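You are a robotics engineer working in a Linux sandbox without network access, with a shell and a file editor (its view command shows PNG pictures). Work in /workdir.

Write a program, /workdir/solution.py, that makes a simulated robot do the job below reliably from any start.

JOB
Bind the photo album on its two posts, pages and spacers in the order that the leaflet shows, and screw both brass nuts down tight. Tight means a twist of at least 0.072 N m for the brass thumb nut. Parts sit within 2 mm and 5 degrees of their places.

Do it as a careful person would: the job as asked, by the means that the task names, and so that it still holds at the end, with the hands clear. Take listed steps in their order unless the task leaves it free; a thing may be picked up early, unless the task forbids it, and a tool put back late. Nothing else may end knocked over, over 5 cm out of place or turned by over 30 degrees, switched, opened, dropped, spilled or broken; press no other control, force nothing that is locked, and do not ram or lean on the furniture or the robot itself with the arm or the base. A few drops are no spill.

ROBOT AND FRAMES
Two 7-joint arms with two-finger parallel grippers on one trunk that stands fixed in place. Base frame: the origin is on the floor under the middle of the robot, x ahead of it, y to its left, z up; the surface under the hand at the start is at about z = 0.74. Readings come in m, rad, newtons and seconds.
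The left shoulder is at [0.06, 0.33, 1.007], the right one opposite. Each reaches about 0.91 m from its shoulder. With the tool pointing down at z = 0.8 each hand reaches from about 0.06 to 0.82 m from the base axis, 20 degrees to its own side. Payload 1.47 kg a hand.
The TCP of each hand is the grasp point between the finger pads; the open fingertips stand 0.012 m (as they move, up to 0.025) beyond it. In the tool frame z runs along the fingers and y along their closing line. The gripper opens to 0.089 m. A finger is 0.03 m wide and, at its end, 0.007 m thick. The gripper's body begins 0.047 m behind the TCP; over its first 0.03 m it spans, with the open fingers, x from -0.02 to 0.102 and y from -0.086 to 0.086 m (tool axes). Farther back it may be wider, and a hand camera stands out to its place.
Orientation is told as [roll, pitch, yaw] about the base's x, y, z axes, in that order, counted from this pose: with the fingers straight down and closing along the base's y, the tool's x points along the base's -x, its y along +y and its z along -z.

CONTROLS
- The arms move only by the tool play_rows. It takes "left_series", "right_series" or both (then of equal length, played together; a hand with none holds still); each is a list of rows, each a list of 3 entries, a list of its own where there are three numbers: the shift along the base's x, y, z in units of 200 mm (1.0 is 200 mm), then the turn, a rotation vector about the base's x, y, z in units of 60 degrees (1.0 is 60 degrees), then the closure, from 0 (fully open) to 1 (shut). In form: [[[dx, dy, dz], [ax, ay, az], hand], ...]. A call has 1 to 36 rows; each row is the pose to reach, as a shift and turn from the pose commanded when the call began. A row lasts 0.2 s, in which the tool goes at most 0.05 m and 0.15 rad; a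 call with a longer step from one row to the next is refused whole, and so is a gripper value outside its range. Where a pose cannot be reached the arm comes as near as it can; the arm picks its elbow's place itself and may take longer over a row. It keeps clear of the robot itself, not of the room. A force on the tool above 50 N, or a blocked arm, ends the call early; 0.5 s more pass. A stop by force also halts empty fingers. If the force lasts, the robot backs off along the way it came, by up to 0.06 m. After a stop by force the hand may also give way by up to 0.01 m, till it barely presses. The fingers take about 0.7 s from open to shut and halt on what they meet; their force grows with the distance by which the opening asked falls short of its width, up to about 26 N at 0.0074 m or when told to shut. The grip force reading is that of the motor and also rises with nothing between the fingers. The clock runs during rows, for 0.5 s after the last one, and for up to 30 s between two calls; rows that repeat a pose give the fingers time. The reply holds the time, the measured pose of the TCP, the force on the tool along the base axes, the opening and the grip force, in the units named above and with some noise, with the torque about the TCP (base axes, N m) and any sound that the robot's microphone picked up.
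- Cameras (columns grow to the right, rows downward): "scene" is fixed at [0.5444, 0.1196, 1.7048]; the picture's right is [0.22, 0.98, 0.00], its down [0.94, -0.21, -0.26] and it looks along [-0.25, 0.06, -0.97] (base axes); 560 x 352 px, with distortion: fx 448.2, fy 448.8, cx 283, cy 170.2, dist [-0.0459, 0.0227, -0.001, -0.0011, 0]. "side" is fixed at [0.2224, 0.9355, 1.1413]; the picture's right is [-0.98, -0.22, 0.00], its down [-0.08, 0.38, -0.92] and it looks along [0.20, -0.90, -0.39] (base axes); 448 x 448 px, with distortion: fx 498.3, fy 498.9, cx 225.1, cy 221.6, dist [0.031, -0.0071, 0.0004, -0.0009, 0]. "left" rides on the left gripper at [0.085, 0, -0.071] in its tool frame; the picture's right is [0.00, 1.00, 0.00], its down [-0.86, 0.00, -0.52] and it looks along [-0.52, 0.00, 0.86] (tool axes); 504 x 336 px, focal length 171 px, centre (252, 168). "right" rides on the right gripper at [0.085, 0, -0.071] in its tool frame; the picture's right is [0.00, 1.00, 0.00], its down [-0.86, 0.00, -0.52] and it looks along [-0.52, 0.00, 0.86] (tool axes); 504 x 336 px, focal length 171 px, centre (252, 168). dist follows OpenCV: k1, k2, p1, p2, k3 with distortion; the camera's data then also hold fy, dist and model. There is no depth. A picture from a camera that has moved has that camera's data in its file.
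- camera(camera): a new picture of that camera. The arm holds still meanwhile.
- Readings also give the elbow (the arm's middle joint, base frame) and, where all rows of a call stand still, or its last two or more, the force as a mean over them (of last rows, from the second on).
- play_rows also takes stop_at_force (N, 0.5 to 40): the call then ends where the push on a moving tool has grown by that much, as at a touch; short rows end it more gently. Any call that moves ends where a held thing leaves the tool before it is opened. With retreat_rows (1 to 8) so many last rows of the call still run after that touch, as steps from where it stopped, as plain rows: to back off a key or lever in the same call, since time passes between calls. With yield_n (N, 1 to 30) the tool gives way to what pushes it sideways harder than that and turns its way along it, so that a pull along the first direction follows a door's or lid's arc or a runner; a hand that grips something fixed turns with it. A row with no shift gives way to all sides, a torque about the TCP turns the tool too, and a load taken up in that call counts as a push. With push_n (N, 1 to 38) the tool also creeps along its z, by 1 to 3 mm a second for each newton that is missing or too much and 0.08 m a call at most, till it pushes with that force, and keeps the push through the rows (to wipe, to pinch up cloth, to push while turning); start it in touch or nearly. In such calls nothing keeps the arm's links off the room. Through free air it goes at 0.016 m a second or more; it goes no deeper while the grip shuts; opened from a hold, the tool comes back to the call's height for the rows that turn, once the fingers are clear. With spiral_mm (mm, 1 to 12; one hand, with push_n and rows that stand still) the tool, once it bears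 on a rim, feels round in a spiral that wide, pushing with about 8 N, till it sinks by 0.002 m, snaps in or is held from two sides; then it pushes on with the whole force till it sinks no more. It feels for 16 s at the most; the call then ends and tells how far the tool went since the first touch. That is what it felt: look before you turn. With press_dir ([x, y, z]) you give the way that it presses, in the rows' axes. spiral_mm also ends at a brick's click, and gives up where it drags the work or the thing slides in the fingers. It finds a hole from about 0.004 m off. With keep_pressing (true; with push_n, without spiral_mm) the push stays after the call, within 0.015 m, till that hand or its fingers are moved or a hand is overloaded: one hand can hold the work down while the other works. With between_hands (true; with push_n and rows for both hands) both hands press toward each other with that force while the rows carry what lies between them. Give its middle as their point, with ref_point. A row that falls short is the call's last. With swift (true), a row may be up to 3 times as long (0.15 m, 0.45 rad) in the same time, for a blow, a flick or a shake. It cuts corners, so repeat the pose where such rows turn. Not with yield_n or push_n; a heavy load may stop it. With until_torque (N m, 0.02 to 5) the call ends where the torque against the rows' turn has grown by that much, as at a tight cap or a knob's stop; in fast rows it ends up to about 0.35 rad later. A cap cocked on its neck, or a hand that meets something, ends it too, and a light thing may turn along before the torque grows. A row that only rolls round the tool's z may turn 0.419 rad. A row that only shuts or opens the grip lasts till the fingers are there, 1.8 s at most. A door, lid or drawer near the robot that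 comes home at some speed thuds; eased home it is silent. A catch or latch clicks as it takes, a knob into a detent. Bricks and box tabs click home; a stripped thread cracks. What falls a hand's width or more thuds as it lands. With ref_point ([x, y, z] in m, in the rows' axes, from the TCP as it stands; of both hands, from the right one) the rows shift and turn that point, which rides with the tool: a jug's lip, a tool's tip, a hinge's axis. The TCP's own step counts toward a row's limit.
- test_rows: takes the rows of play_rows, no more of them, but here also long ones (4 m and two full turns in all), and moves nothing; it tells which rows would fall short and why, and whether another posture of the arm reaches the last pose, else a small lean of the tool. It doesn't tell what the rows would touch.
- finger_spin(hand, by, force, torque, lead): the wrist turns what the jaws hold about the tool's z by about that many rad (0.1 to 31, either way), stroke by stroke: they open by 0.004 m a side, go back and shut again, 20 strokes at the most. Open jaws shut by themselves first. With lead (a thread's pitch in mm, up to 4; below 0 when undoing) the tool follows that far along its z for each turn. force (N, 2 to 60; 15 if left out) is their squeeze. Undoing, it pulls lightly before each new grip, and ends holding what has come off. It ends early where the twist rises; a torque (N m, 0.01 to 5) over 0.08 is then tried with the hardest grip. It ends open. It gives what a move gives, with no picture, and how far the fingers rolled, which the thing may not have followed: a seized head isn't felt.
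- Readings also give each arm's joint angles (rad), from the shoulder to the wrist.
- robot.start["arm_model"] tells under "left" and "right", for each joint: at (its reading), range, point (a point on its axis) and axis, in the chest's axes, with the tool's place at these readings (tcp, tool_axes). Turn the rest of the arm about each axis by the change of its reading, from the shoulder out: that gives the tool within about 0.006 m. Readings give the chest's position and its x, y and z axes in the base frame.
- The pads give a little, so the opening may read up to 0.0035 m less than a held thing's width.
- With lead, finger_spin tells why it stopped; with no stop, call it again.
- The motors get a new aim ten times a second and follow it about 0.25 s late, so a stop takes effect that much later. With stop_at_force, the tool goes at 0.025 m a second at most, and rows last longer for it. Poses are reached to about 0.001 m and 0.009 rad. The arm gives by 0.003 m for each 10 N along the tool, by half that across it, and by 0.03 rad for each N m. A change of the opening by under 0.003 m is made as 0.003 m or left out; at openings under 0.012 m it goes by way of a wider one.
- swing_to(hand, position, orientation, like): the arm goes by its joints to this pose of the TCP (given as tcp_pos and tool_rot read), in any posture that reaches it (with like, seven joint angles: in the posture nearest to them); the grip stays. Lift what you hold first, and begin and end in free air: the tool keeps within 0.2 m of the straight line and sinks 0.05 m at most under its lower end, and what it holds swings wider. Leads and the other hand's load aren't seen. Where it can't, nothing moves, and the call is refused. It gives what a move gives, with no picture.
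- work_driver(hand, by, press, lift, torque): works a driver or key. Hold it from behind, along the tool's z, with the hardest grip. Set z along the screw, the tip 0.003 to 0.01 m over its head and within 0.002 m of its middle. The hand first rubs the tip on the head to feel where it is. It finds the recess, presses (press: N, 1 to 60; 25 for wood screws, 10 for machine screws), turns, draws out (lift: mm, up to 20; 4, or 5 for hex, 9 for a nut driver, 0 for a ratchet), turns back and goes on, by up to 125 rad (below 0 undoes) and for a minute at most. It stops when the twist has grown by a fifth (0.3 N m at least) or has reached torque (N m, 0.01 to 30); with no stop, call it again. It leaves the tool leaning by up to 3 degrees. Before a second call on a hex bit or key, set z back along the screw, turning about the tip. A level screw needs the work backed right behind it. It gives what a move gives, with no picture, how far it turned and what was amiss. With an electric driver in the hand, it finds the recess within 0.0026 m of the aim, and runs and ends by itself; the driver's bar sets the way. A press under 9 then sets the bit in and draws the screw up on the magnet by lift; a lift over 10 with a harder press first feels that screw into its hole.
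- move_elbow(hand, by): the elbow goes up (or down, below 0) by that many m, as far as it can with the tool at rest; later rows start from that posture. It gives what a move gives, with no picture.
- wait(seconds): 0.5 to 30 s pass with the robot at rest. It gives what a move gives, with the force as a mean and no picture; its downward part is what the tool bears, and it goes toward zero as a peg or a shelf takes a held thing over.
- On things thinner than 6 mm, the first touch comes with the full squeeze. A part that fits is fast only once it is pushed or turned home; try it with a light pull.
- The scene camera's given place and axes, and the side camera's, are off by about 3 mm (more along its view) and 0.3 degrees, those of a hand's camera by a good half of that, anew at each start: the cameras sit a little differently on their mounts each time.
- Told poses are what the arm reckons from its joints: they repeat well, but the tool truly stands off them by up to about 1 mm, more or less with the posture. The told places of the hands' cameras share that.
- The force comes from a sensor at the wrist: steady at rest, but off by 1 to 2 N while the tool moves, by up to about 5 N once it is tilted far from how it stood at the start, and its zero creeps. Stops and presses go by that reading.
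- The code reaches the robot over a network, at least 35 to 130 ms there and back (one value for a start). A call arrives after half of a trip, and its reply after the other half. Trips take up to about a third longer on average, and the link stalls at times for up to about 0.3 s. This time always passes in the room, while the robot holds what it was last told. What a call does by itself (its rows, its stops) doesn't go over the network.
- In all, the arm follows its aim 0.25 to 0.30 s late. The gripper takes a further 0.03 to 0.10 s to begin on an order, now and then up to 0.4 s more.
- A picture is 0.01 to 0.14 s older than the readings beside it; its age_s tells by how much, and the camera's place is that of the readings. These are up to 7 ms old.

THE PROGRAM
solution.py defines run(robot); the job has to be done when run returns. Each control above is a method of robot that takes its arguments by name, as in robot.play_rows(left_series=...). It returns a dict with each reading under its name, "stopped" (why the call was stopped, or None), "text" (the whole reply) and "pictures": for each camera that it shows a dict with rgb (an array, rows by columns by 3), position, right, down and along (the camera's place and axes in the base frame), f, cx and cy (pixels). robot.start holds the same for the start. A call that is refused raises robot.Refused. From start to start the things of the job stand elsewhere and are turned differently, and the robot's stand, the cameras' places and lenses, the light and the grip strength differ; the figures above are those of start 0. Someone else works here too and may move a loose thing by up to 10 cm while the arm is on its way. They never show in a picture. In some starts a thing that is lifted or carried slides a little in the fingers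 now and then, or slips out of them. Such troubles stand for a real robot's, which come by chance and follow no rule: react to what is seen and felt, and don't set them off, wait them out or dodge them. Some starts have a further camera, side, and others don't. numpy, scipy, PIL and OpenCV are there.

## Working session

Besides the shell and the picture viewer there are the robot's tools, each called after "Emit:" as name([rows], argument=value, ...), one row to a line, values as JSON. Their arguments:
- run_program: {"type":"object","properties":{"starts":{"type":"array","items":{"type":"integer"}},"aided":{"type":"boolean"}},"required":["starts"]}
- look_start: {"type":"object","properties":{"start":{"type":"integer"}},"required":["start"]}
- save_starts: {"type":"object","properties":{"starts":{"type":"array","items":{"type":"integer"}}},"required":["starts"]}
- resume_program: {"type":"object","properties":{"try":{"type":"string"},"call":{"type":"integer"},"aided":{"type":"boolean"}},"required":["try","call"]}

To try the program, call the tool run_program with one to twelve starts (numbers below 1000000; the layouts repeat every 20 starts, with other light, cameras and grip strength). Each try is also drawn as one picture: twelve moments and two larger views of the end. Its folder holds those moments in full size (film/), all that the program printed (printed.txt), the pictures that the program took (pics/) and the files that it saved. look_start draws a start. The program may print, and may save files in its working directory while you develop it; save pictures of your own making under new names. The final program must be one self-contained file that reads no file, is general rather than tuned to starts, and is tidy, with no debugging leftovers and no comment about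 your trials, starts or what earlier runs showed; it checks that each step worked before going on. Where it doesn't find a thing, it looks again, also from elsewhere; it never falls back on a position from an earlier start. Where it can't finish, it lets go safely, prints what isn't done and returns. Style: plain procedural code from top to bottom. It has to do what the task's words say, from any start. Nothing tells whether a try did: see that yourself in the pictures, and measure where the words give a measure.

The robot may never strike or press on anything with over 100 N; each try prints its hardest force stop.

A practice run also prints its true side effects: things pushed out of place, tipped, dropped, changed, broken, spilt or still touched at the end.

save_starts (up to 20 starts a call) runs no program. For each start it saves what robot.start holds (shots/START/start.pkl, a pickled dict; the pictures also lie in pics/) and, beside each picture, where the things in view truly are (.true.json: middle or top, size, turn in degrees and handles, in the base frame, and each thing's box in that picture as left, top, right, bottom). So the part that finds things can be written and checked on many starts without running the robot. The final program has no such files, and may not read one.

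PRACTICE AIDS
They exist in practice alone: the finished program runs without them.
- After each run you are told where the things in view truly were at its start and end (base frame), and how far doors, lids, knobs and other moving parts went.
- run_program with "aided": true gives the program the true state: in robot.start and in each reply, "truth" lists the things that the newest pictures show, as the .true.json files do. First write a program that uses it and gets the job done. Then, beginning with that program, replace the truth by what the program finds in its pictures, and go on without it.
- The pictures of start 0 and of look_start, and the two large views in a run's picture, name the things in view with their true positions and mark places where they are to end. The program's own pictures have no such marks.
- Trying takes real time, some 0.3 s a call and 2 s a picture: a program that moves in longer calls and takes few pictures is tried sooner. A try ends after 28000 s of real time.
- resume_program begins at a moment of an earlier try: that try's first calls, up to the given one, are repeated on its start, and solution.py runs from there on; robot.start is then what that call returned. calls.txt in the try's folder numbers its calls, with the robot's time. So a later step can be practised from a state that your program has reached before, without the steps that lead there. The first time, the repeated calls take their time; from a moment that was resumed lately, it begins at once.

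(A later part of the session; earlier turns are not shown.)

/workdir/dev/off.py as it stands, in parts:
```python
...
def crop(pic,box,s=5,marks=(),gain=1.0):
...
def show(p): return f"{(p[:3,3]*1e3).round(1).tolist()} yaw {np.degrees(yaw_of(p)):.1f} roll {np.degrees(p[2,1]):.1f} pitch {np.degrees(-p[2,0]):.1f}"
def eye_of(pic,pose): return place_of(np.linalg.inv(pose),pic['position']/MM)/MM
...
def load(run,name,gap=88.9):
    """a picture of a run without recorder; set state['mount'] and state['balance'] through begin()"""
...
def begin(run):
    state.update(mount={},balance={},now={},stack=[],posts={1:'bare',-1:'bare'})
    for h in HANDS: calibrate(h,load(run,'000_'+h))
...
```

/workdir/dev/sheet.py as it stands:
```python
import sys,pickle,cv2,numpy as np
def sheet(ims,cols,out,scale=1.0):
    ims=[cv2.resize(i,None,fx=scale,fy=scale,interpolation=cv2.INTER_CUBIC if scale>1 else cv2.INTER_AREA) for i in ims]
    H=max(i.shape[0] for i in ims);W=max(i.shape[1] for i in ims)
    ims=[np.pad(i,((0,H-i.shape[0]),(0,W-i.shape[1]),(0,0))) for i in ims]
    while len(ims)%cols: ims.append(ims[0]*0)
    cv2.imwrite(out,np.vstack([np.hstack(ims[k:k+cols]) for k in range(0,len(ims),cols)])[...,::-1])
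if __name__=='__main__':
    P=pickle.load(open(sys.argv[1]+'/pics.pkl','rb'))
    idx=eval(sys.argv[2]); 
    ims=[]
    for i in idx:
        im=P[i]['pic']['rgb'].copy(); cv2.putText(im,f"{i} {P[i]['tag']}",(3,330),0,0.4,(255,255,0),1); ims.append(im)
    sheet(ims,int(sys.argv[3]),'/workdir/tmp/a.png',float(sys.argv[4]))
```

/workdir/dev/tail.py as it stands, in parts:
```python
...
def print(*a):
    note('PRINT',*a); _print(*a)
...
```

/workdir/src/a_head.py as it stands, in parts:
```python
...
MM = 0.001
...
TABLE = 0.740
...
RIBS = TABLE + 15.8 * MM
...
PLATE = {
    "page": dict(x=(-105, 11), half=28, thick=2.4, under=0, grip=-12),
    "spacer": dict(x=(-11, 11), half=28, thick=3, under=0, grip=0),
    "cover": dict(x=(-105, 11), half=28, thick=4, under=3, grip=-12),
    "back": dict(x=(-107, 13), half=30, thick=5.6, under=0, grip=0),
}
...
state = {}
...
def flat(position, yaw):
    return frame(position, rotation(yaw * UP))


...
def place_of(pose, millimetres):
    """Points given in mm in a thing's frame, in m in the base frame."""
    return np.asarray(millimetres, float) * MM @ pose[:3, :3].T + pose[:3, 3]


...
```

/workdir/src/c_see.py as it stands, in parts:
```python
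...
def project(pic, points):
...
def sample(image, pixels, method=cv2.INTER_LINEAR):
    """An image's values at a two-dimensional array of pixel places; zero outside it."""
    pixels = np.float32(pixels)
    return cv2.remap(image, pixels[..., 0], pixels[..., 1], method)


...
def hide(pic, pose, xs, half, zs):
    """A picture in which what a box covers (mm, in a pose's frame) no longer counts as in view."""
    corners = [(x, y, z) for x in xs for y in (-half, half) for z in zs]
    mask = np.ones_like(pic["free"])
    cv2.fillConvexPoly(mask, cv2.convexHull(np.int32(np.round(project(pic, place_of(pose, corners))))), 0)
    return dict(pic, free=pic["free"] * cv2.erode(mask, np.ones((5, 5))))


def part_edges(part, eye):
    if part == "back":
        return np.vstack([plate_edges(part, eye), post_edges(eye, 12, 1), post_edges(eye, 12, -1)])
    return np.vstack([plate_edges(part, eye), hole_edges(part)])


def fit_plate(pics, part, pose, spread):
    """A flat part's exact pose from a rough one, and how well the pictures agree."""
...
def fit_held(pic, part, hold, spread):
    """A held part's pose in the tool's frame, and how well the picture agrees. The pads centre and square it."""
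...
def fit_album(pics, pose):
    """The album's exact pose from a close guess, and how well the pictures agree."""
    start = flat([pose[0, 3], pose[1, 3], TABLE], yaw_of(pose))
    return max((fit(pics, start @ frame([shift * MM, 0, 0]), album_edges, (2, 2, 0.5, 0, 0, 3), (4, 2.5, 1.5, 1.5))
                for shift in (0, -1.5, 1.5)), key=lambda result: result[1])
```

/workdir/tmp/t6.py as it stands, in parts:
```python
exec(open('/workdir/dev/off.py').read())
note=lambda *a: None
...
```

View /workdir/runs/045_start77/film.png

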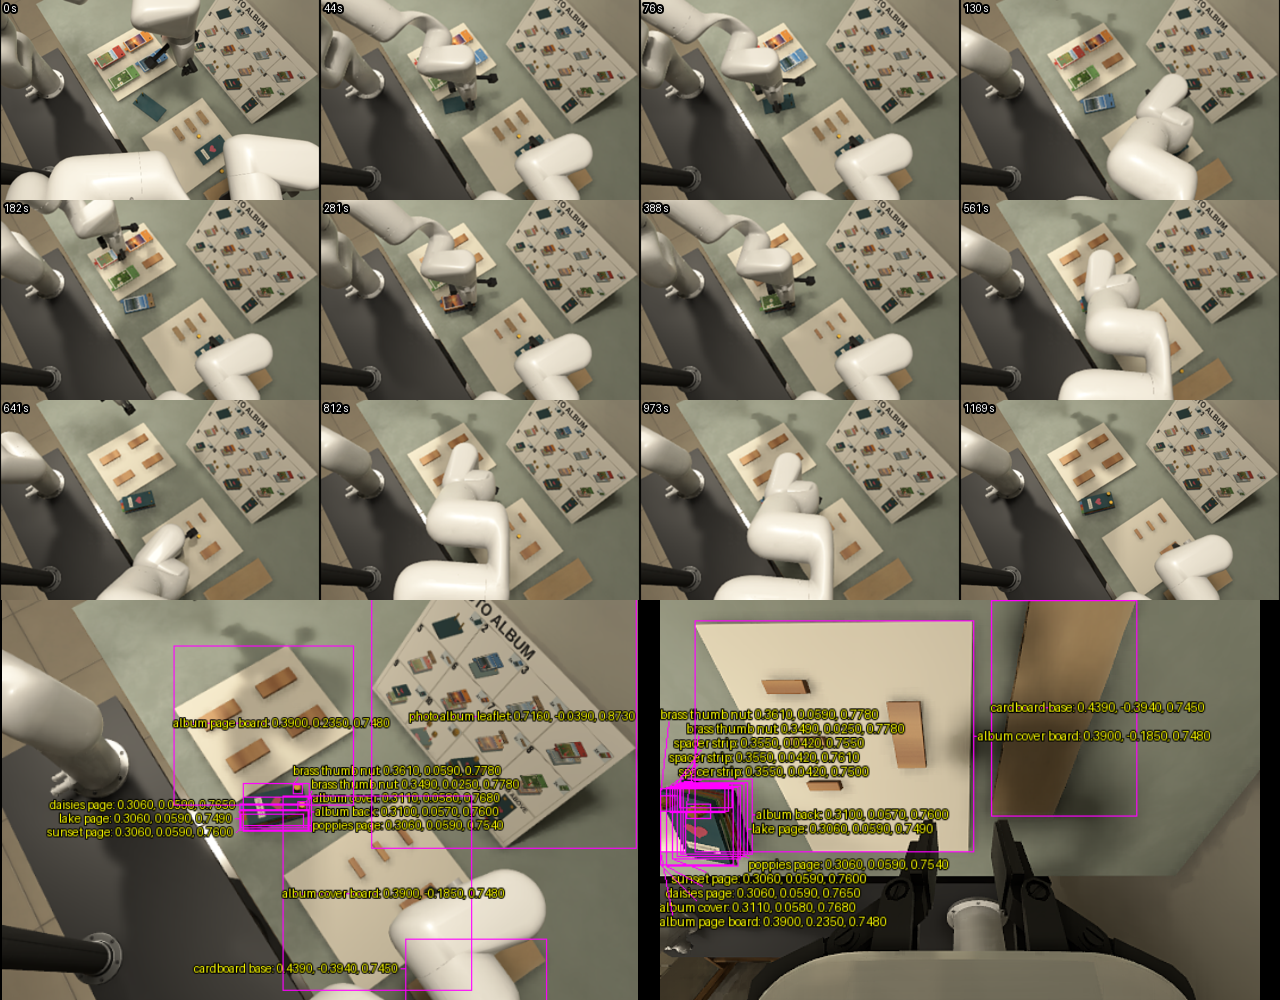

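```bash
cd /workdir && cp solution.py dev/final_v2.py && ls runs/045_start77 runs/045_start77/film && cat runs/045_start77/printed.txt && head -5 runs/045_start77/calls.txt && for s in 75 76 77 78 79 80 81 82 83 84 85 86; do echo == $s; grep -c finger_spin runs/045_start$s/calls.txt; grep finger_spin runs/045_start$s/calls.txt | tail -4 | cut -c1-260; done
```

```text
runs/045_start77:
calls.txt
film
film.png
pics
printed.txt
solution.py

runs/045_start77/film:
00_0s.png
01_44s.png
02_76s.png
03_130s.png
04_182s.png
05_281s.png
06_388s.png
07_561s.png
08_641s.png
09_812s.png
10_973s.png
11_1169s.png
The blue: stopped in row 5 (left hand): the held thing left the tool; the commanded pose is now the measured one.
The green: the holes did not go over the posts.
The album is bound and both nuts are tight.
1 3.5 s swing_to
2 4.8 s play_rows
3 7.9 s swing_to
4 9.3 s play_rows
5 9.3 s camera
== 75
18
342 762.5 s finger_spin
344 783.7 s finger_spin
366 821.8 s finger_spin
380 853.5 s finger_spin
== 76
18
402 865.7 s finger_spin
404 887.1 s finger_spin
426 926.2 s finger_spin
440 959.6 s finger_spin
== 77
20
583 1100.4 s finger_spin
585 1118.5 s finger_spin
599 1144.4 s finger_spin
601 1161.6 s finger_spin
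== 78
18
369 804.3 s finger_spin
371 825.0 s finger_spin
393 862.6 s finger_spin
407 894.2 s finger_spin
== 79
19
430 896.6 s finger_spin
452 928.0 s finger_spin
454 944.1 s finger_spin
468 972.6 s finger_spin
== 80
18
374 816.2 s finger_spin
376 836.9 s finger_spin
398 875.4 s finger_spin
412 911.9 s finger_spin
== 81
18
353 799.2 s finger_spin
355 819.7 s finger_spin
377 858.5 s finger_spin
391 893.5 s finger_spin
== 82
19
415 894.3 s finger_spin
437 928.3 s finger_spin
451 953.7 s finger_spin
453 971.6 s finger_spin
== 83
19
359 829.0 s finger_spin
381 863.2 s finger_spin
383 880.6 s finger_spin
397 911.7 s finger_spin
== 84
19
380 867.0 s finger_spin
402 900.7 s finger_spin
404 919.5 s finger_spin
418 948.9 s finger_spin
== 85
18
444 890.2 s finger_spin
446 919.3 s finger_spin
468 953.5 s finger_spin
482 986.1 s finger_spin
== 86
19
371 831.0 s finger_spin
393 865.9 s finger_spin
395 883.1 s finger_spin
409 913.5 s finger_spin
```

```bash
cd /workdir && ls shots | tr '\n' ' '; echo; ls shots/0 shots/0/pics; cat shots/0/pics/*scene*.true.json | head -c 1500; echo; ls runs/045_start77/pics | head -12; ls tmp | grep -i leaf; cat dev/off.py
```

```text
0 1 10 11 12 13 14 15 16 17 18 19 2 3 4 5 6 7 8 9 
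shots/0:
pics
start.pkl

shots/0/pics:
000_left.json
000_left.png
000_left.true.json
000_right.json
000_right.png
000_right.true.json
000_scene.json
000_scene.png
000_scene.true.json
000_side.json
000_side.png
000_side.true.json
{"time_s": 0.0, "things": [{"name": "album back", "centre": [0.398, 0.178, 0.76], "size": [0.06, 0.12, 0.04], "yaw": 65.0, "tilt": 0, "foot_top_z": [0.74, 0.78], "box": [274, 182, 312, 241]}, {"name": "lake page", "centre": [0.453, 0.33, 0.759], "size": [0.056, 0.126, 0.006], "yaw": -90.0, "tilt": 0, "foot_top_z": [0.756, 0.761], "box": [349, 189, 389, 251]}, {"name": "spacer strip", "centre": [0.48, 0.025, 0.757], "size": [0.056, 0.022, 0.003], "yaw": -90.0, "tilt": 0, "foot_top_z": [0.756, 0.759], "box": [217, 256, 245, 273]}, {"name": "poppies page", "centre": [0.317, 0.44, 0.759], "size": [0.056, 0.126, 0.006], "yaw": -90.0, "tilt": 0, "foot_top_z": [0.756, 0.761], "box": [389, 138, 420, 179]}, {"name": "spacer strip", "centre": [0.425, 0.025, 0.757], "size": [0.056, 0.022, 0.003], "yaw": -90.0, "tilt": 0, "foot_top_z": [0.756, 0.759], "box": [212, 231, 240, 246]}, {"name": "sunset page", "centre": [0.453, 0.44, 0.759], "size": [0.056, 0.126, 0.006], "yaw": -90.0, "tilt": 0, "foot_top_z": [0.756, 0.761], "box": [399, 180, 438, 240]}, {"name": "spacer strip", "centre": [0.37, 0.025, 0.757], "size": [0.056, 0.022, 0.003], "yaw": -90.0, "tilt": 0, "foot_top_z": [0.756, 0.759], "box": [208, 205, 235, 221]}, {"name": "daisies page", "centre": [0.317, 0.33, 0.759], "size": [0.056, 0.126, 0.006], "yaw": -90.0, "tilt": 0, "foot_top_z": [0.756, 0.761], "box": [340, 158, 372, 190]}, {"name": "album cover", "centre": [0.435, -0.09, 0.756], "size": [0.056, 0.116, 0.007], "yaw": -90.0
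000_left.json
000_left.png
000_right.json
000_right.png
000_scene.json
000_scene.png
000_side.json
000_side.png
006_left.json
006_left.png
007_right.json
007_right.png
"""offline harness: exec src, load recorded pictures"""
import sys,glob,pickle,time,os
sys.path.insert(0,'/workdir/dev')
for f in sorted(glob.glob('/workdir/src/[a-z]_*.py')): exec(compile(open(f).read(),f,'exec'))
from sheet import sheet
np.set_printoptions(precision=2,suppress=True,linewidth=200)
NAME={'blue':'lake page','red':'poppies page','orange':'sunset page','green':'daisies page','spacer':'spacer strip','cover':'album cover','back':'album back'}
_c={}
def rec(run):
    if run not in _c:
        if len(_c)>3: _c.clear()
        _c[run]=pickle.load(open(f'/workdir/runs/{run}/pics.pkl','rb'))
    return _c[run]
def get(run,k):
    P=rec(run)[k]
    state.update(now=P['state'],mount=P['mount'],balance=dict(P['balance']),album=P.get('album'),stack=P.get('stack'))
    return prepare(P['cam'],{'pictures':{P['cam']:P['pic']}})
def tposes(part):
    out=[]
    for t in state['now'].get('truth') or []:
        if t['name']==NAME.get(part,'brass thumb nut'):
            off={'page':52,'spacer':0,'cover':47,'back':47}.get(kind_of(part),0)
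            T=flat(t['centre'],np.radians(t['yaw']+90)); out.append((flat(place_of(T,(off,0,0)),yaw_of(T)),t))
    return out
def crop(pic,box,s=5,marks=(),gain=1.0):
    x0,y0,x1,y1=[int(v) for v in box]
    im=cv2.copyMakeBorder(pic['rgb'],200,200,200,200,cv2.BORDER_CONSTANT)[y0+200:y1+200,x0+200:x1+200]
    im=np.uint8(np.clip(255*(im/255.)**(1/gain),0,255))
    im=cv2.resize(im,None,fx=s,fy=s,interpolation=cv2.INTER_CUBIC)
    for pts,col in marks:
        for p in project(pic,pts).reshape(-1,2):
            cv2.circle(im,(int(((p[0]-x0+0.5)*s-0.5)*16),int(((p[1]-y0+0.5)*s-0.5)*16)),14,col,-1,cv2.LINE_AA,4)
    return im
def around(pic,point,w,h):
    c=project(pic,point); return (c[0]-w/2,c[1]-h/2,c[0]-w/2+w,c[1]-h/2+h)
def show(p): return f"{(p[:3,3]*1e3).round(1).tolist()} yaw {np.degrees(yaw_of(p)):.1f} roll {np.degrees(p[2,1]):.1f} pitch {np.degrees(-p[2,0]):.1f}"
def eye_of(pic,pose): return place_of(np.linalg.inv(pose),pic['position']/MM)/MM
import json
def load(run,name,gap=88.9):
    """a picture of a run without recorder; set state['mount'] and state['balance'] through begin()"""
    d=f'/workdir/runs/{run}/pics/{name}'; cam=name.split('_')[1]
    pic={k:(np.array(v) if isinstance(v,list) else v) for k,v in json.load(open(d+'.json')).items()}
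    pic['rgb']=cv2.cvtColor(cv2.imread(d+'.png'),cv2.COLOR_BGR2RGB)
    if cam in HANDS:
        c,s=np.cos(0.5411),np.sin(0.5411)
        x=-c*pic['down']-s*pic['along']; z=-s*pic['down']+c*pic['along']
        R=Rotation.from_matrix(np.stack([x,pic['right'],z],1)).as_matrix()
        state.setdefault('now',{}).update({cam+'_tcp_pos':pic['position']-R@[0.085,0,-0.071],cam+'_width':gap*MM,
            cam+'_tool_rot':Rotation.from_matrix(R@np.diag([-1.,1,-1])).as_euler('xyz')})
    return prepare(cam,{'pictures':{cam:pic}})
def begin(run):
    state.update(mount={},balance={},now={},stack=[],posts={1:'bare',-1:'bare'})
    for h in HANDS: calibrate(h,load(run,'000_'+h))
def use(P):
    state.update(now=P['state'],mount=P['mount'],balance=dict(P['balance']),album=P.get('album'),stack=P.get('stack'))
    return prepare(P['cam'],{'pictures':{P['cam']:P['pic']}})
_show=show
```

```bash
cd /workdir && cat > dev/leaf.py <<'E'
import sys; sys.path.insert(0,'/workdir/dev')
exec(open('/workdir/dev/off.py').read())
def leaflet(n):
    for f in glob.glob(f'/workdir/shots/{n%20}/pics/*.true.json'):
        for t in json.load(open(f))['things']:
            if 'leaflet' in t['name']: return t
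tiles=[]
for n in list(range(75,87))+list(range(52,55))+[40,41]:
    run=[os.path.basename(p) for p in glob.glob(f'runs/04[35]_start{n}')+glob.glob(f'runs/035_start{n}')]
    t=leaflet(n)
    if not run or t is None: print(n,'none'); continue
    run=run[0]
    if n==75: print(t)
    begin(run)
    names=sorted(os.path.basename(p)[:-4] for p in glob.glob(f'runs/{run}/pics/00[5-9]_*.png'))
    H=t['foot_top_z'][1]-t['foot_top_z'][0]; W,D=max(t['size'][:2]),min(t['size'][:2])
    T=flat(t['centre'],np.radians(t['yaw']+90))
    u=np.linspace(1,-1,420)*W/2; v=np.linspace(1,-1,340)
    pts=np.stack(np.broadcast_arrays(v[:,None]*D/2,u[None,:],v[:,None]*H/2),-1)/MM
    best=None
    for name in names:
        if 'scene' in name: continue
        pic=load(run,name); px=project(pic,place_of(T,pts))
        sc=sample(pic['free'],px).mean()-0.3*abs(pic['position'][1]-t['centre'][1])
        if best is None or sc>best[0]: best=(sc,sample(pic['rgb'],px,cv2.INTER_CUBIC))
    im=best[1].copy(); cv2.putText(im,str(n),(4,18),0,0.6,(255,0,0),2); tiles.append(im)
print(len(tiles))
tiles=tiles[:16]
while len(tiles)%4: tiles.append(tiles[0]*0)
cv2.imwrite('tmp/leaflets.png',cv2.cvtColor(np.vstack([np.hstack(tiles[k:k+4]) for k in range(0,len(tiles),4)]),cv2.COLOR_RGB2BGR))
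E
python3 dev/leaf.py
```

```text
{'name': 'photo album leaflet', 'centre': [0.778, 0.158, 0.873], 'size': [0.42, 0.193, 0.265], 'yaw': -89.0, 'tilt': 0, 'foot_top_z': [0.74, 1.005], 'box': [-3, 51, 211, 271]}
78 none
53 none
15
```

View /workdir/tmp/leaflets.png

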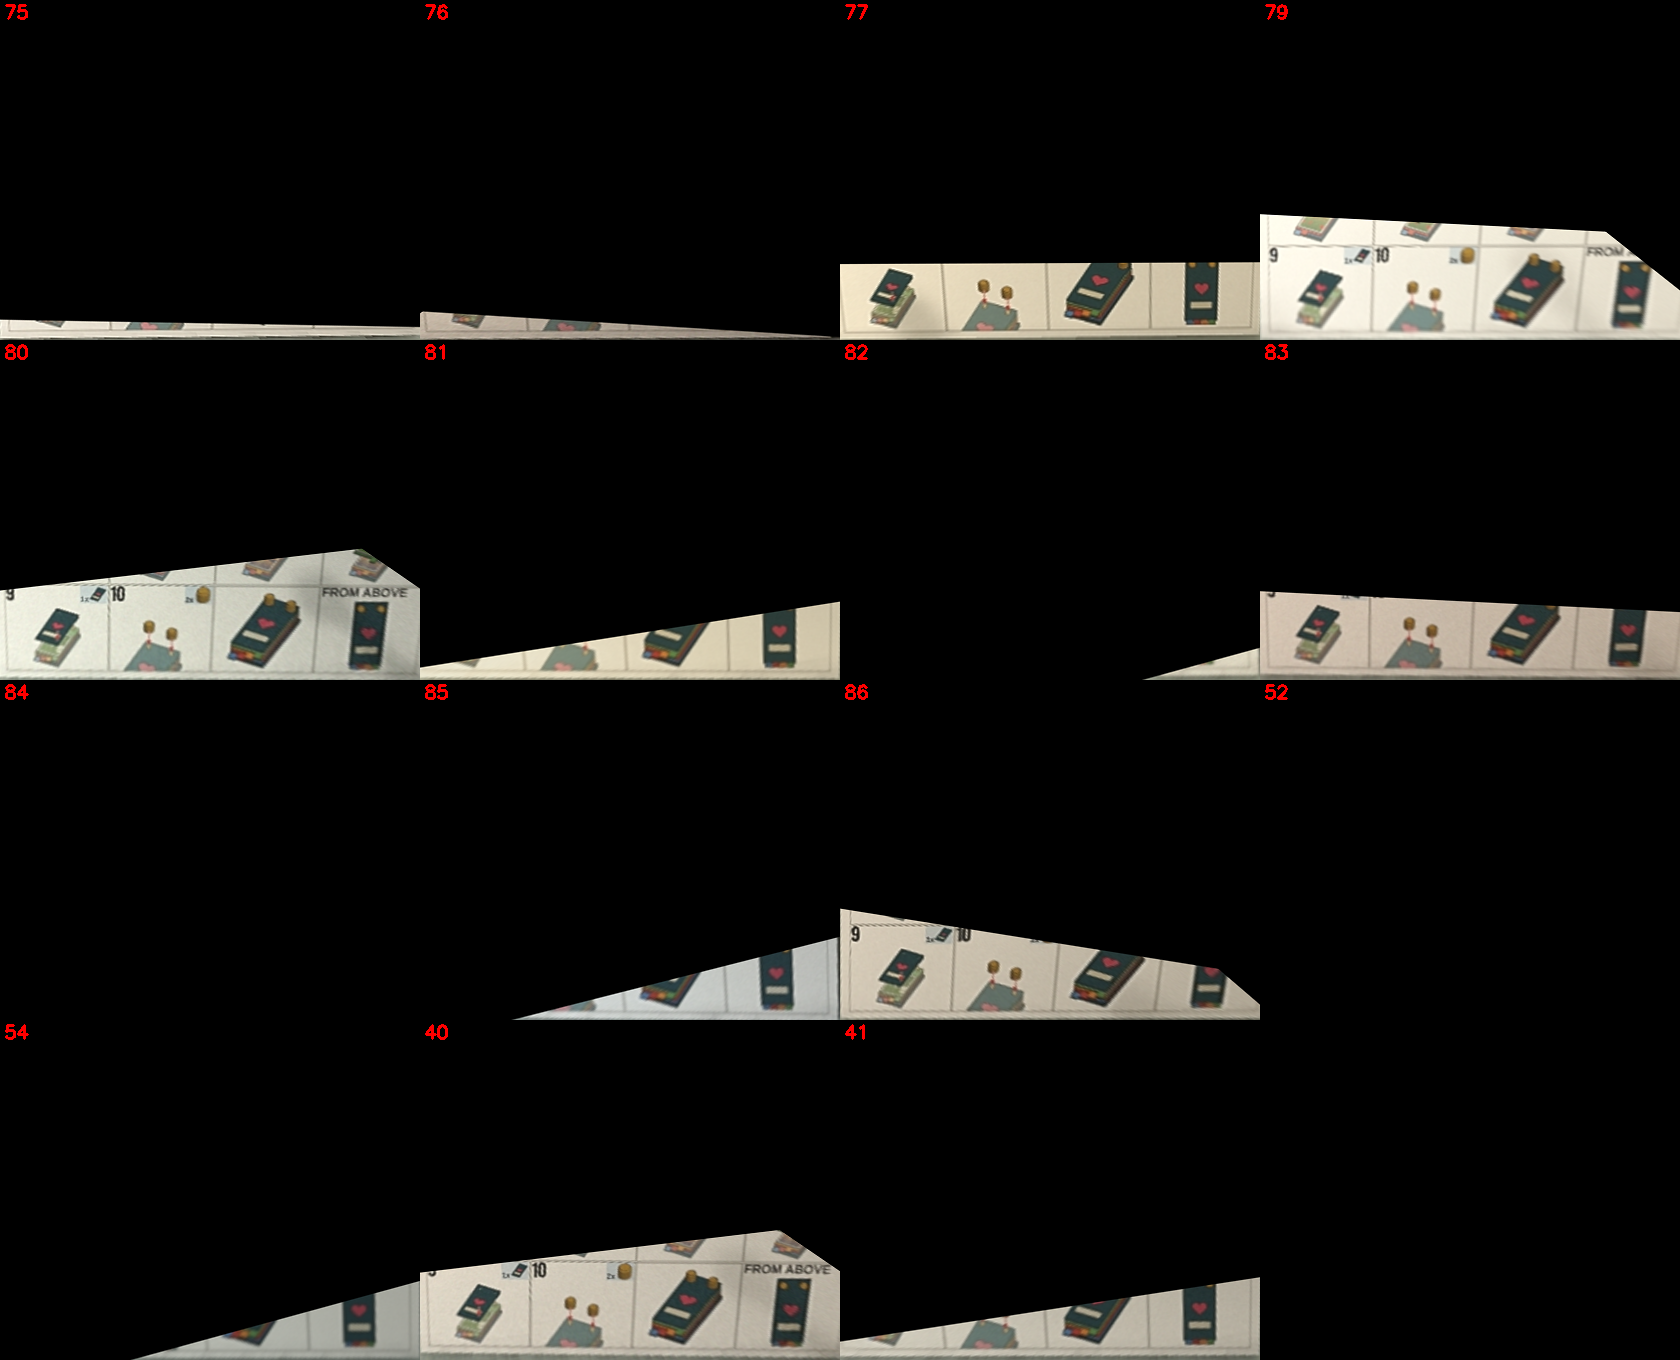

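```bash
cd /workdir && python3 - <<'E'
import cv2,glob,numpy as np
tiles=[]
for n in range(75,87):
    f=sorted(glob.glob(f'runs/045_start{n}/film/*.png'))[-1]
    im=cv2.imread(f); h,w=im.shape[:2]
    if n==75: print(im.shape)
    c=im[:int(h*0.72),int(w*0.5):]
    c=cv2.resize(c,(480,432),interpolation=cv2.INTER_CUBIC); cv2.putText(c,str(n),(4,18),0,0.6,(0,0,255),2); tiles.append(c)
cv2.imwrite('tmp/leaflets2.png',np.vstack([np.hstack(tiles[k:k+4]) for k in range(0,12,4)]))
E
```

```text
(400, 640, 3)
```

View /workdir/tmp/leaflets2.png

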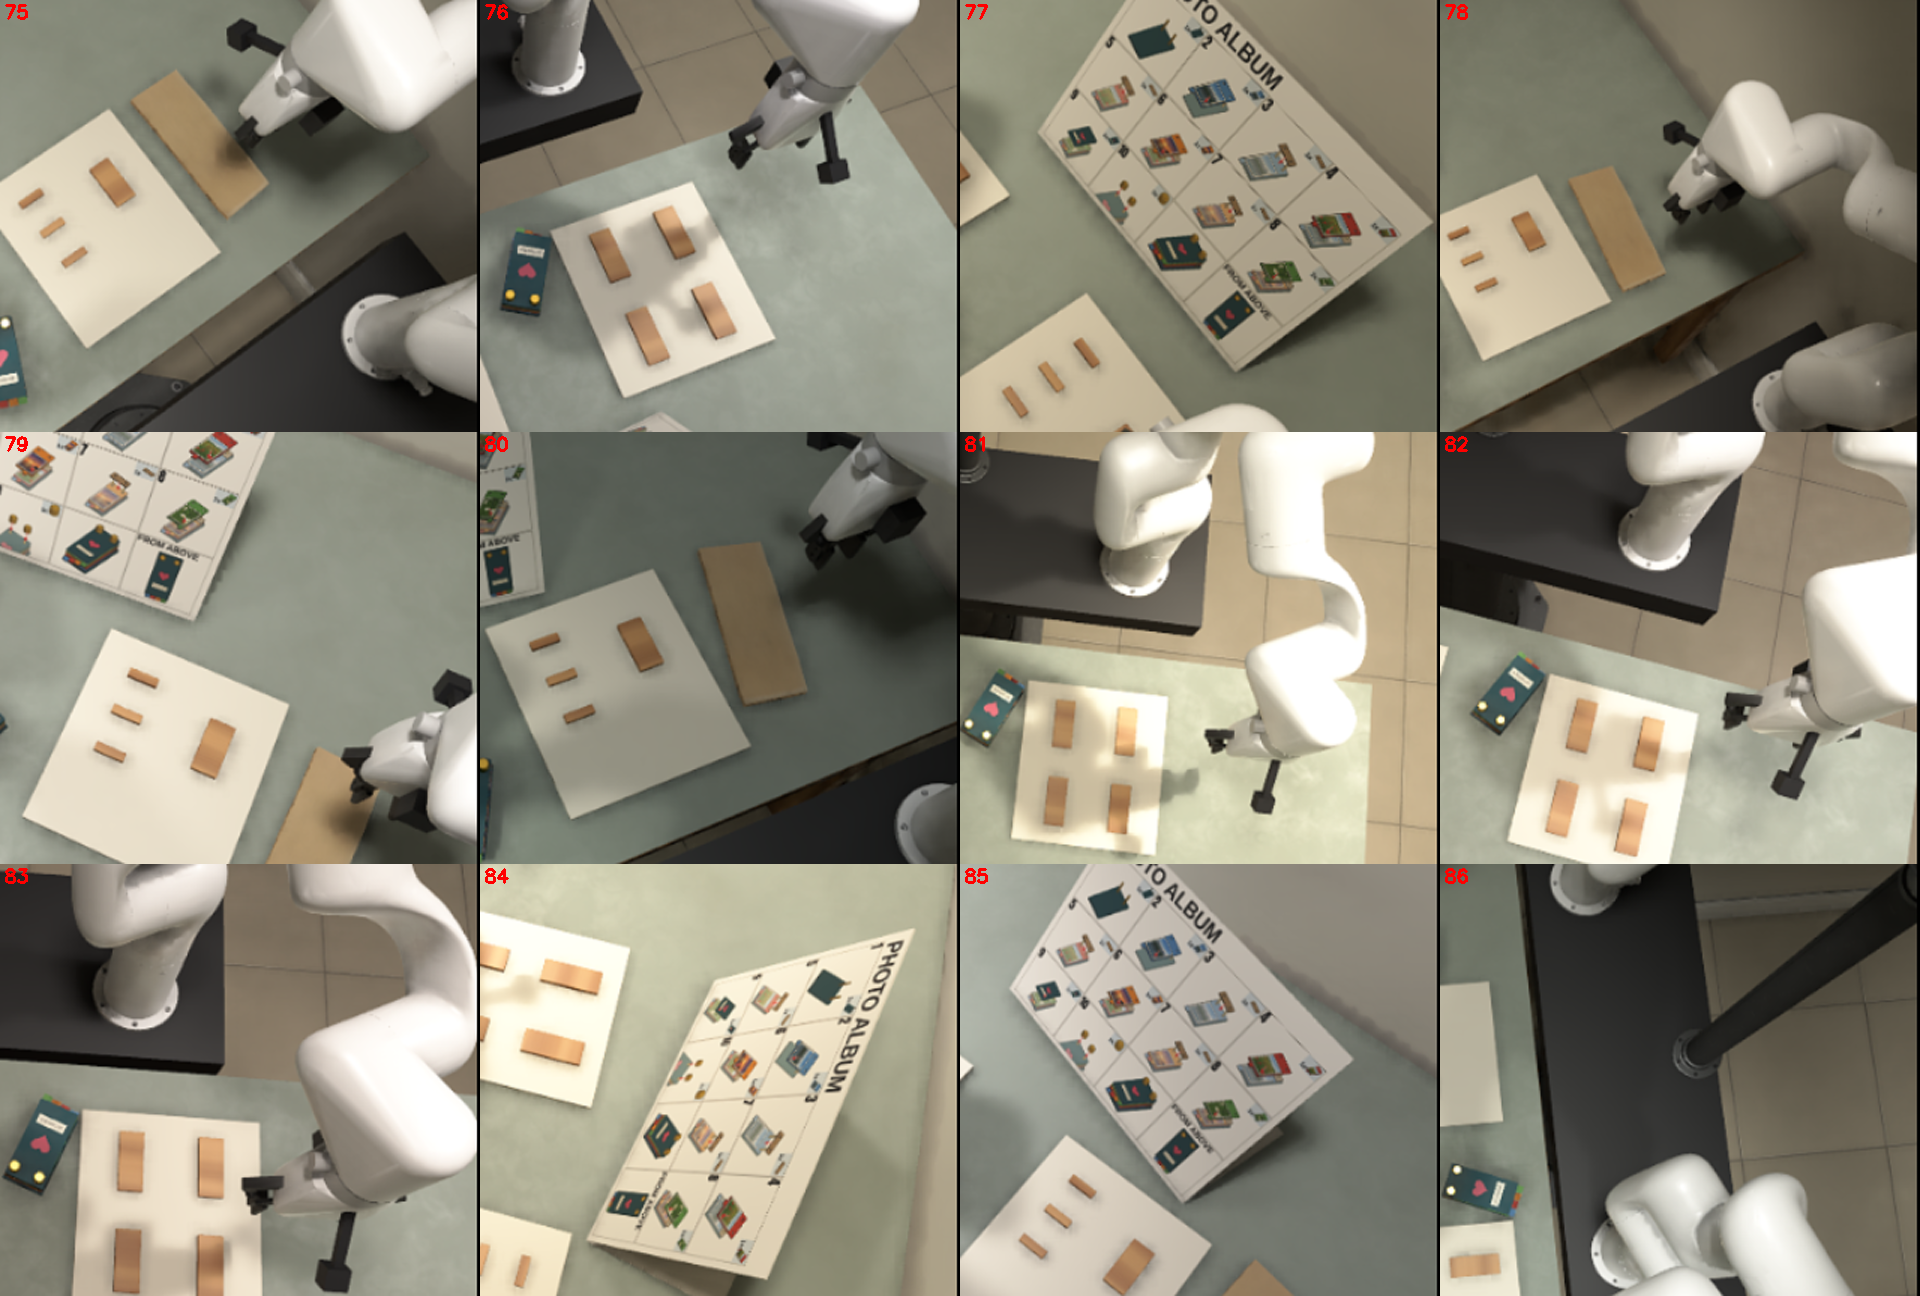

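```bash
cd /workdir && awk '$4=="camera"{printf "%s(%s) ", $1,$2}' runs/045_start77/calls.txt | cut -c1-1400; echo; ls runs/045_start77/pics | grep png | tr '\n' ' ' | cut -c1-2000; cat dev/sheet.py
```

```text
5(9.3) 6(9.4) 7(9.5) 11(16.3) 14(22.6) 16(24.1) 29(44.3) 31(45.6) 35(51.1) 37(52.8) 43(60.4) 50(69.6) 52(70.9) 54(72.3) 56(73.7) 58(75.1) 60(76.4) 64(82.1) 66(83.6) 72(91.5) 75(94.7) 77(97.5) 79(99.0) 91(119.2) 93(120.5) 98(127.7) 100(129.8) 106(137.7) 109(140.8) 111(143.8) 113(145.1) 125(164.1) 127(165.4) 132(173.9) 134(175.4) 140(183.3) 143(186.6) 145(189.7) 147(191.1) 156(206.3) 158(207.6) 163(214.8) 165(216.2) 171(224.5) 174(227.7) 176(230.2) 178(231.5) 184(242.7) 186(244.1) 191(253.3) 193(255.7) 199(263.6) 202(266.8) 204(270.2) 206(271.6) 218(289.1) 220(290.4) 225(297.0) 227(298.4) 233(306.3) 236(309.4) 238(312.1) 240(313.4) 249(327.1) 251(328.4) 256(336.9) 258(338.4) 264(346.3) 267(349.4) 269(351.6) 271(353.0) 283(367.8) 295(382.8) 307(398.3) 319(414.1) 331(430.4) 368(478.8) 370(480.1) 372(481.5) 374(482.8) 376(484.1) 378(485.4) 380(488.8) 382(490.3) 388(498.2) 391(501.4) 393(503.6) 395(505.0) 407(521.5) 409(522.8) 413(531.3) 415(532.8) 421(540.7) 424(544.0) 426(548.2) 428(549.6) 440(568.1) 442(569.4) 448(577.1) 449(577.2) 450(577.3) 454(581.3) 456(584.2) 458(588.9) 478(623.0) 480(625.9) 482(630.6) 495(652.7) 517(842.2) 519(843.5) 521(844.8) 523(846.1) 528(851.7) 530(854.6) 532(859.3) 544(879.8) 566(1077.2) 568(1078.5) 570(1079.8) 572(1081.1) 574(1082.5) 576(1083.8) 590(1125.6) 592(1126.9) 

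000_left.png 000_right.png 000_scene.png 000_side.png 006_left.png 007_right.png 008_scene.png 013_left.png 017_left.png 019_left.png 036_left.png 038_left.png 043_left.png 045_left.png 053_left.png 061_left.png 064_left.png 066_left.png 068_left.png 070_left.png 073_left.png 078_left.png 080_left.png 087_left.png 091_left.png 093_left.png 095_left.png 110_left.png 112_left.png 118_right.png 121_right.png 128_right.png 131_right.png 133_right.png 136_right.png 150_right.png 152_right.png 158_left.png 160_left.png 167_left.png 170_left.png 172_left.png 174_left.png 185_left.png 187_left.png 193_right.png 195_right.png 201_right.png 205_right.png 207_right.png 209_right.png 216_right.png 218_right.png 224_left.png 226_left.png 232_left.png 236_left.png 238_left.png 240_left.png 253_left.png 255_left.png 261_right.png 263_right.png 269_right.png 272_right.png 275_right.png 277_right.png 286_right.png 288_right.png 294_left.png 296_left.png 302_left.png 306_left.png 308_left.png 310_left.png 322_left.png 335_left.png 348_left.png 361_left.png 374_left.png 413_left.png 415_left.png 417_left.png 419_left.png 421_left.png 423_left.png 425_left.png 427_left.png 433_left.png 436_left.png 438_left.png 441_left.png 453_left.png 455_left.png 459_right.png 462_right.png 468_right.png 471_right.png 473_right.png 475_right.png 488_right.png 490_right.png 496_left.png 497_right.png 498_scene.png 502_right.png 504_right.png 506_right.png 527_right.png 529_right.png 531_right.png 545_right.png 571_right.png 573_right.png 575_right.png 577_right.png 582_right.png 584_right.png 587_right.png 599_right.png 624_right.png 626_right.png 628_right.png 630_right.png 632_right.png 634_right.png 649_right.png 651_right.png 
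import sys,pickle,cv2,numpy as np
def sheet(ims,cols,out,scale=1.0):
    ims=[cv2.resize(i,None,fx=scale,fy=scale,interpolation=cv2.INTER_CUBIC if scale>1 else cv2.INTER_AREA) for i in ims]
    H=max(i.shape[0] for i in ims);W=max(i.shape[1] for i in ims)
    ims=[np.pad(i,((0,H-i.shape[0]),(0,W-i.shape[1]),(0,0))) for i in ims]
    while len(ims)%cols: ims.append(ims[0]*0)
    cv2.imwrite(out,np.vstack([np.hstack(ims[k:k+cols]) for k in range(0,len(ims),cols)])[...,::-1])
if __name__=='__main__':
    P=pickle.load(open(sys.argv[1]+'/pics.pkl','rb'))
    idx=eval(sys.argv[2]); 
    ims=[]
    for i in idx:
        im=P[i]['pic']['rgb'].copy(); cv2.putText(im,f"{i} {P[i]['tag']}",(3,330),0,0.4,(255,255,0),1); ims.append(im)
    sheet(ims,int(sys.argv[3]),'/workdir/tmp/a.png',float(sys.argv[4]))
```

```bash
cd /workdir && python3 - <<'E'
import sys; sys.path.insert(0,'dev')
from sheet import *
ims=[]
for n in (296,302,306,308,310,322,361,374,441):
    im=cv2.imread(f'runs/045_start77/pics/{n:03d}_left.png')[...,::-1][110:300,152:352].copy()
    cv2.putText(im,str(n),(3,12),0,0.4,(255,0,0),1); ims.append(im)
sheet(ims,3,'tmp/a.png',2.4)
E
sed -n 268,372p runs/045_start77/calls.txt | awk '{printf "%s:%s ", $1,$2}'
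```

```text
268:351.6 269:351.6 270:353.0 271:353.0 272:354.8 273:356.6 274:357.8 275:358.8 276:360.4 277:361.6 278:362.6 279:364.3 280:365.5 281:366.5 282:367.7 283:367.8 284:369.6 285:371.3 286:372.6 287:373.6 288:375.2 289:376.5 290:377.5 291:379.2 292:380.4 293:381.5 294:382.8 295:382.8 296:384.6 297:386.7 298:387.9 299:388.9 300:390.7 301:392.0 302:393.0 303:394.8 304:396.0 305:397.0 306:398.2 307:398.3 308:400.1 309:402.1 310:403.3 311:404.3 312:406.4 313:407.6 314:408.6 315:410.6 316:411.9 317:412.9 318:414.1 319:414.1 320:415.9 321:418.1 322:419.3 323:420.3 324:422.5 325:423.7 326:424.7 327:426.8 328:428.0 329:429.1 330:430.3 331:430.4 332:432.1 333:434.4 334:435.4 335:436.5 336:437.9 337:438.9 338:439.9 339:441.3 340:442.3 341:443.3 342:444.8 343:445.8 344:446.8 345:448.3 346:449.3 347:450.3 348:451.8 349:452.8 350:453.8 351:455.2 352:456.2 353:457.2 354:458.6 355:459.6 356:460.6 357:462.1 358:463.1 359:465.5 360:467.5 361:470.5 362:471.6 363:473.0 364:474.6 365:476.0 366:477.5 367:478.7 368:478.8 369:480.0 370:480.1 371:481.4 372:481.5 
```

View /workdir/tmp/a.png

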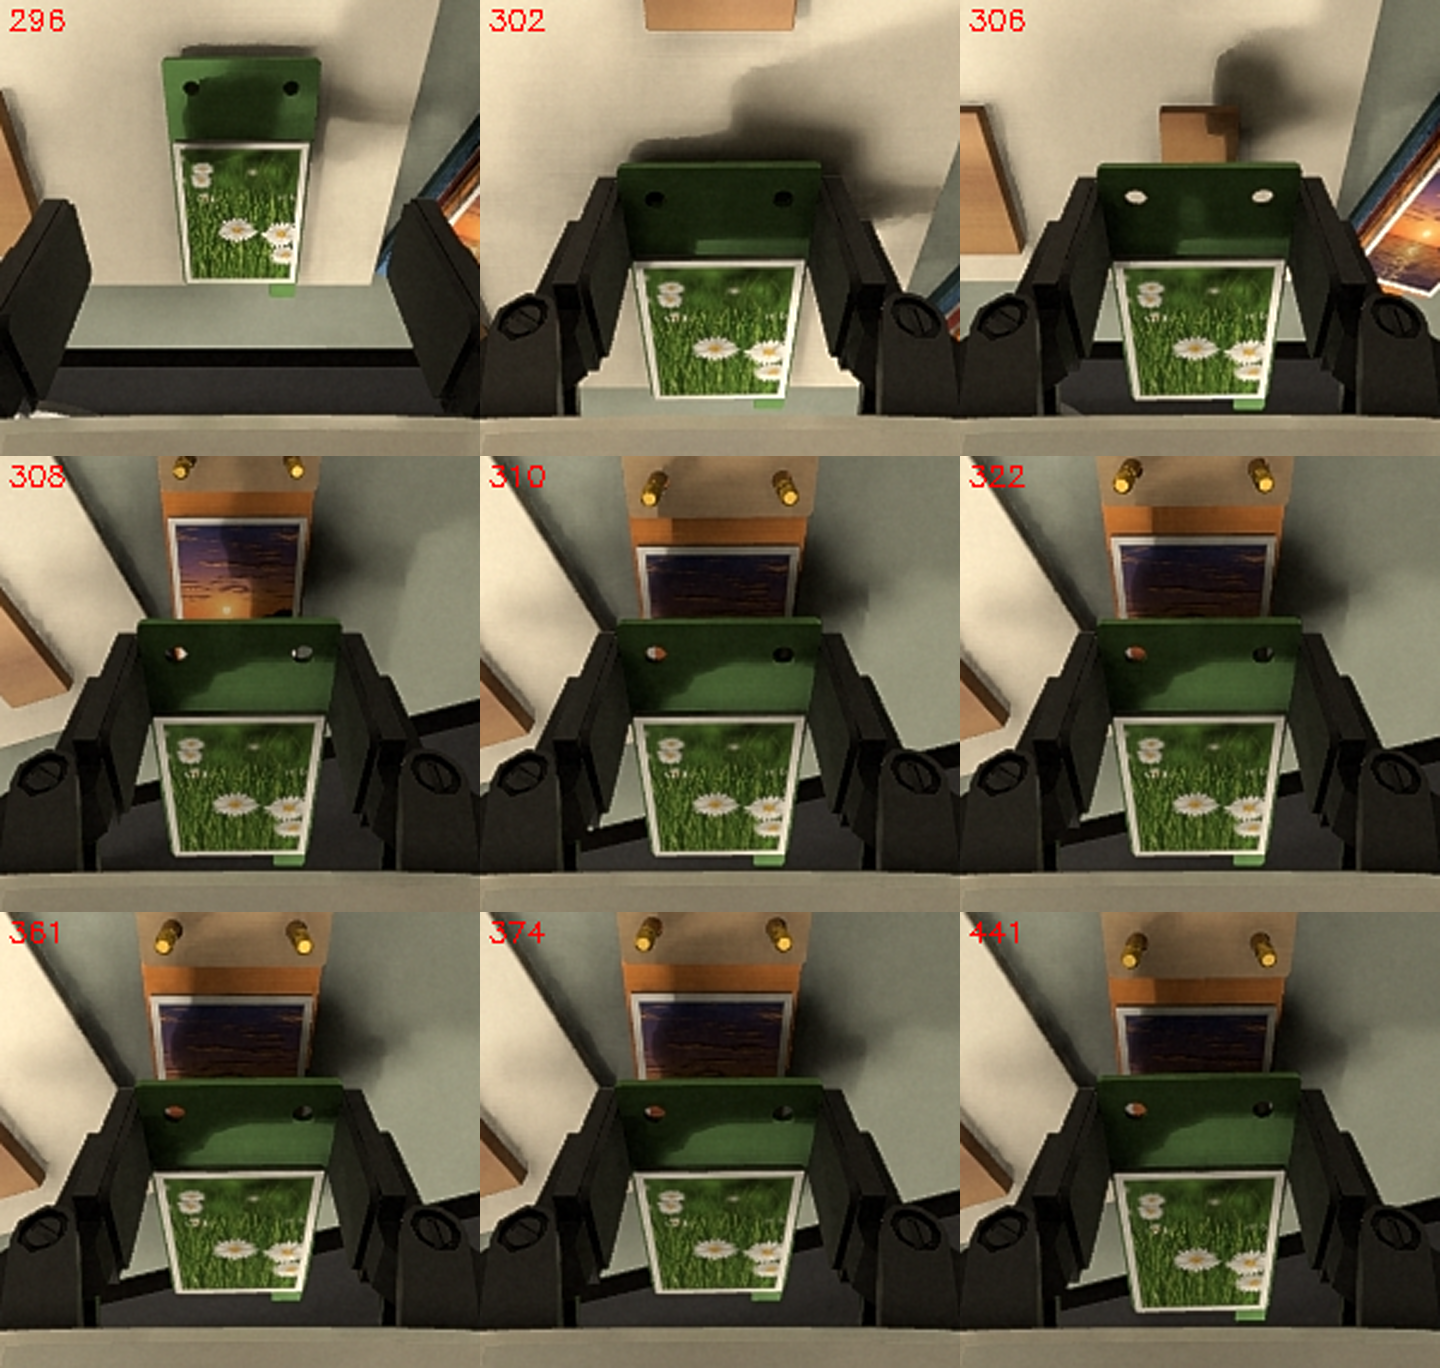

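```bash
cd /workdir && cat > dev/r77.py <<'E'
exec(open('/workdir/dev/off.py').read())
run='045_start77'; begin(run); print(state['mount'])
a=load(run,'294_left'); b=load(run,'296_left')
rough=flat([0.317+0.052,0.18,RIBS],0)
pose,share=fit_plate([a,b],'green',rough,(3,3,2,1,1,4)); print(show(pose),share)
def sh(h): return f"x {h[0,3]*1e3:.2f} y {h[1,3]*1e3:.2f} z {h[2,3]*1e3:.2f} pitch {np.degrees(np.arcsin(h[2,0])):.1f} roll {np.degrees(np.arcsin(h[2,1])):.1f}"
p=load(run,'302_left',55); hold=np.linalg.inv(p['tool'])@pose; print('prior',sh(hold))
hold,s=fit_held(p,'green',hold,0.5); print(302,sh(hold),s)
state.update(stack=['blue','spacer','red','spacer','orange','spacer'])
state['album']=flat([0.355,0.042,TABLE],np.radians(-19))
ims=[]
for k,n in enumerate((310,322,335,348,361,374)):
    p=load(run,f'{n}_left',55)
    hold,s=fit_held(p,'green',hold,0.5+min(3*k,6)/3)
    pl=PLATE['page']
    alb,s2=fit_album([hide(p,p['tool']@hold,pl['x'],pl['half'],(0,2.4))],state['album']); state['album']=alb
    print(n,sh(hold),round(s,2),'| album',show(alb),round(s2,2),'| tool',(p['tool'][:3,3]*1e3).round(1))
    P=p['tool']@hold
    ims.append(crop(p,(190,165,314,230),6,[(place_of(P,part_edges('green',eye_of(p,P))[:,:3]),(255,0,0))],1.6))
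sheet(ims,2,'tmp/a.png')
E
python3 dev/r77.py
```

```text
{'left': array([ 0.,  0., -0.]), 'right': array([ 0., -0., -0.])}
[369.7, 180.3, 756.1] yaw -0.1 roll -0.1 pitch -0.1 0.8928571428571429
prior x 10.92 y -0.16 z 17.51 pitch -0.2 roll 0.2
302 x 10.94 y 0.01 z 17.48 pitch 0.1 roll -0.6 0.9318181818181818
310 x 10.96 y 0.02 z 17.61 pitch -0.1 roll -0.1 0.86 | album [353.6, 42.2, 740.0] yaw -20.2 roll 0.0 pitch 0.0 0.58 | tool [310.1  62.7 806.6]
322 x 10.86 y 0.03 z 17.82 pitch -0.2 roll 0.2 0.84 | album [353.8, 43.7, 740.0] yaw -18.7 roll -0.0 pitch 0.0 0.62 | tool [306.6  62.4 806.7]
335 x 10.77 y -0.00 z 17.90 pitch -0.2 roll -0.2 0.84 | album [353.3, 44.0, 740.0] yaw -19.9 roll 0.0 pitch 0.0 0.64 | tool [306.5  61.4 807.4]
348 x 10.23 y -0.00 z 17.01 pitch -0.8 roll -0.7 0.86 | album [353.7, 43.8, 740.0] yaw -19.8 roll -0.0 pitch -0.0 0.61 | tool [305.9  62.6 807.8]
361 x 10.22 y -0.00 z 17.03 pitch -1.2 roll -0.8 0.89 | album [353.3, 44.2, 740.0] yaw -19.7 roll -0.0 pitch 0.0 0.61 | tool [308.4  61.9 807.6]
374 x 10.29 y 0.00 z 16.98 pitch -1.7 roll -1.2 0.91 | album [354.1, 44.4, 739.9] yaw -20.0 roll 0.0 pitch 0.0 0.7 | tool [308.4  61.9 808.2]
```

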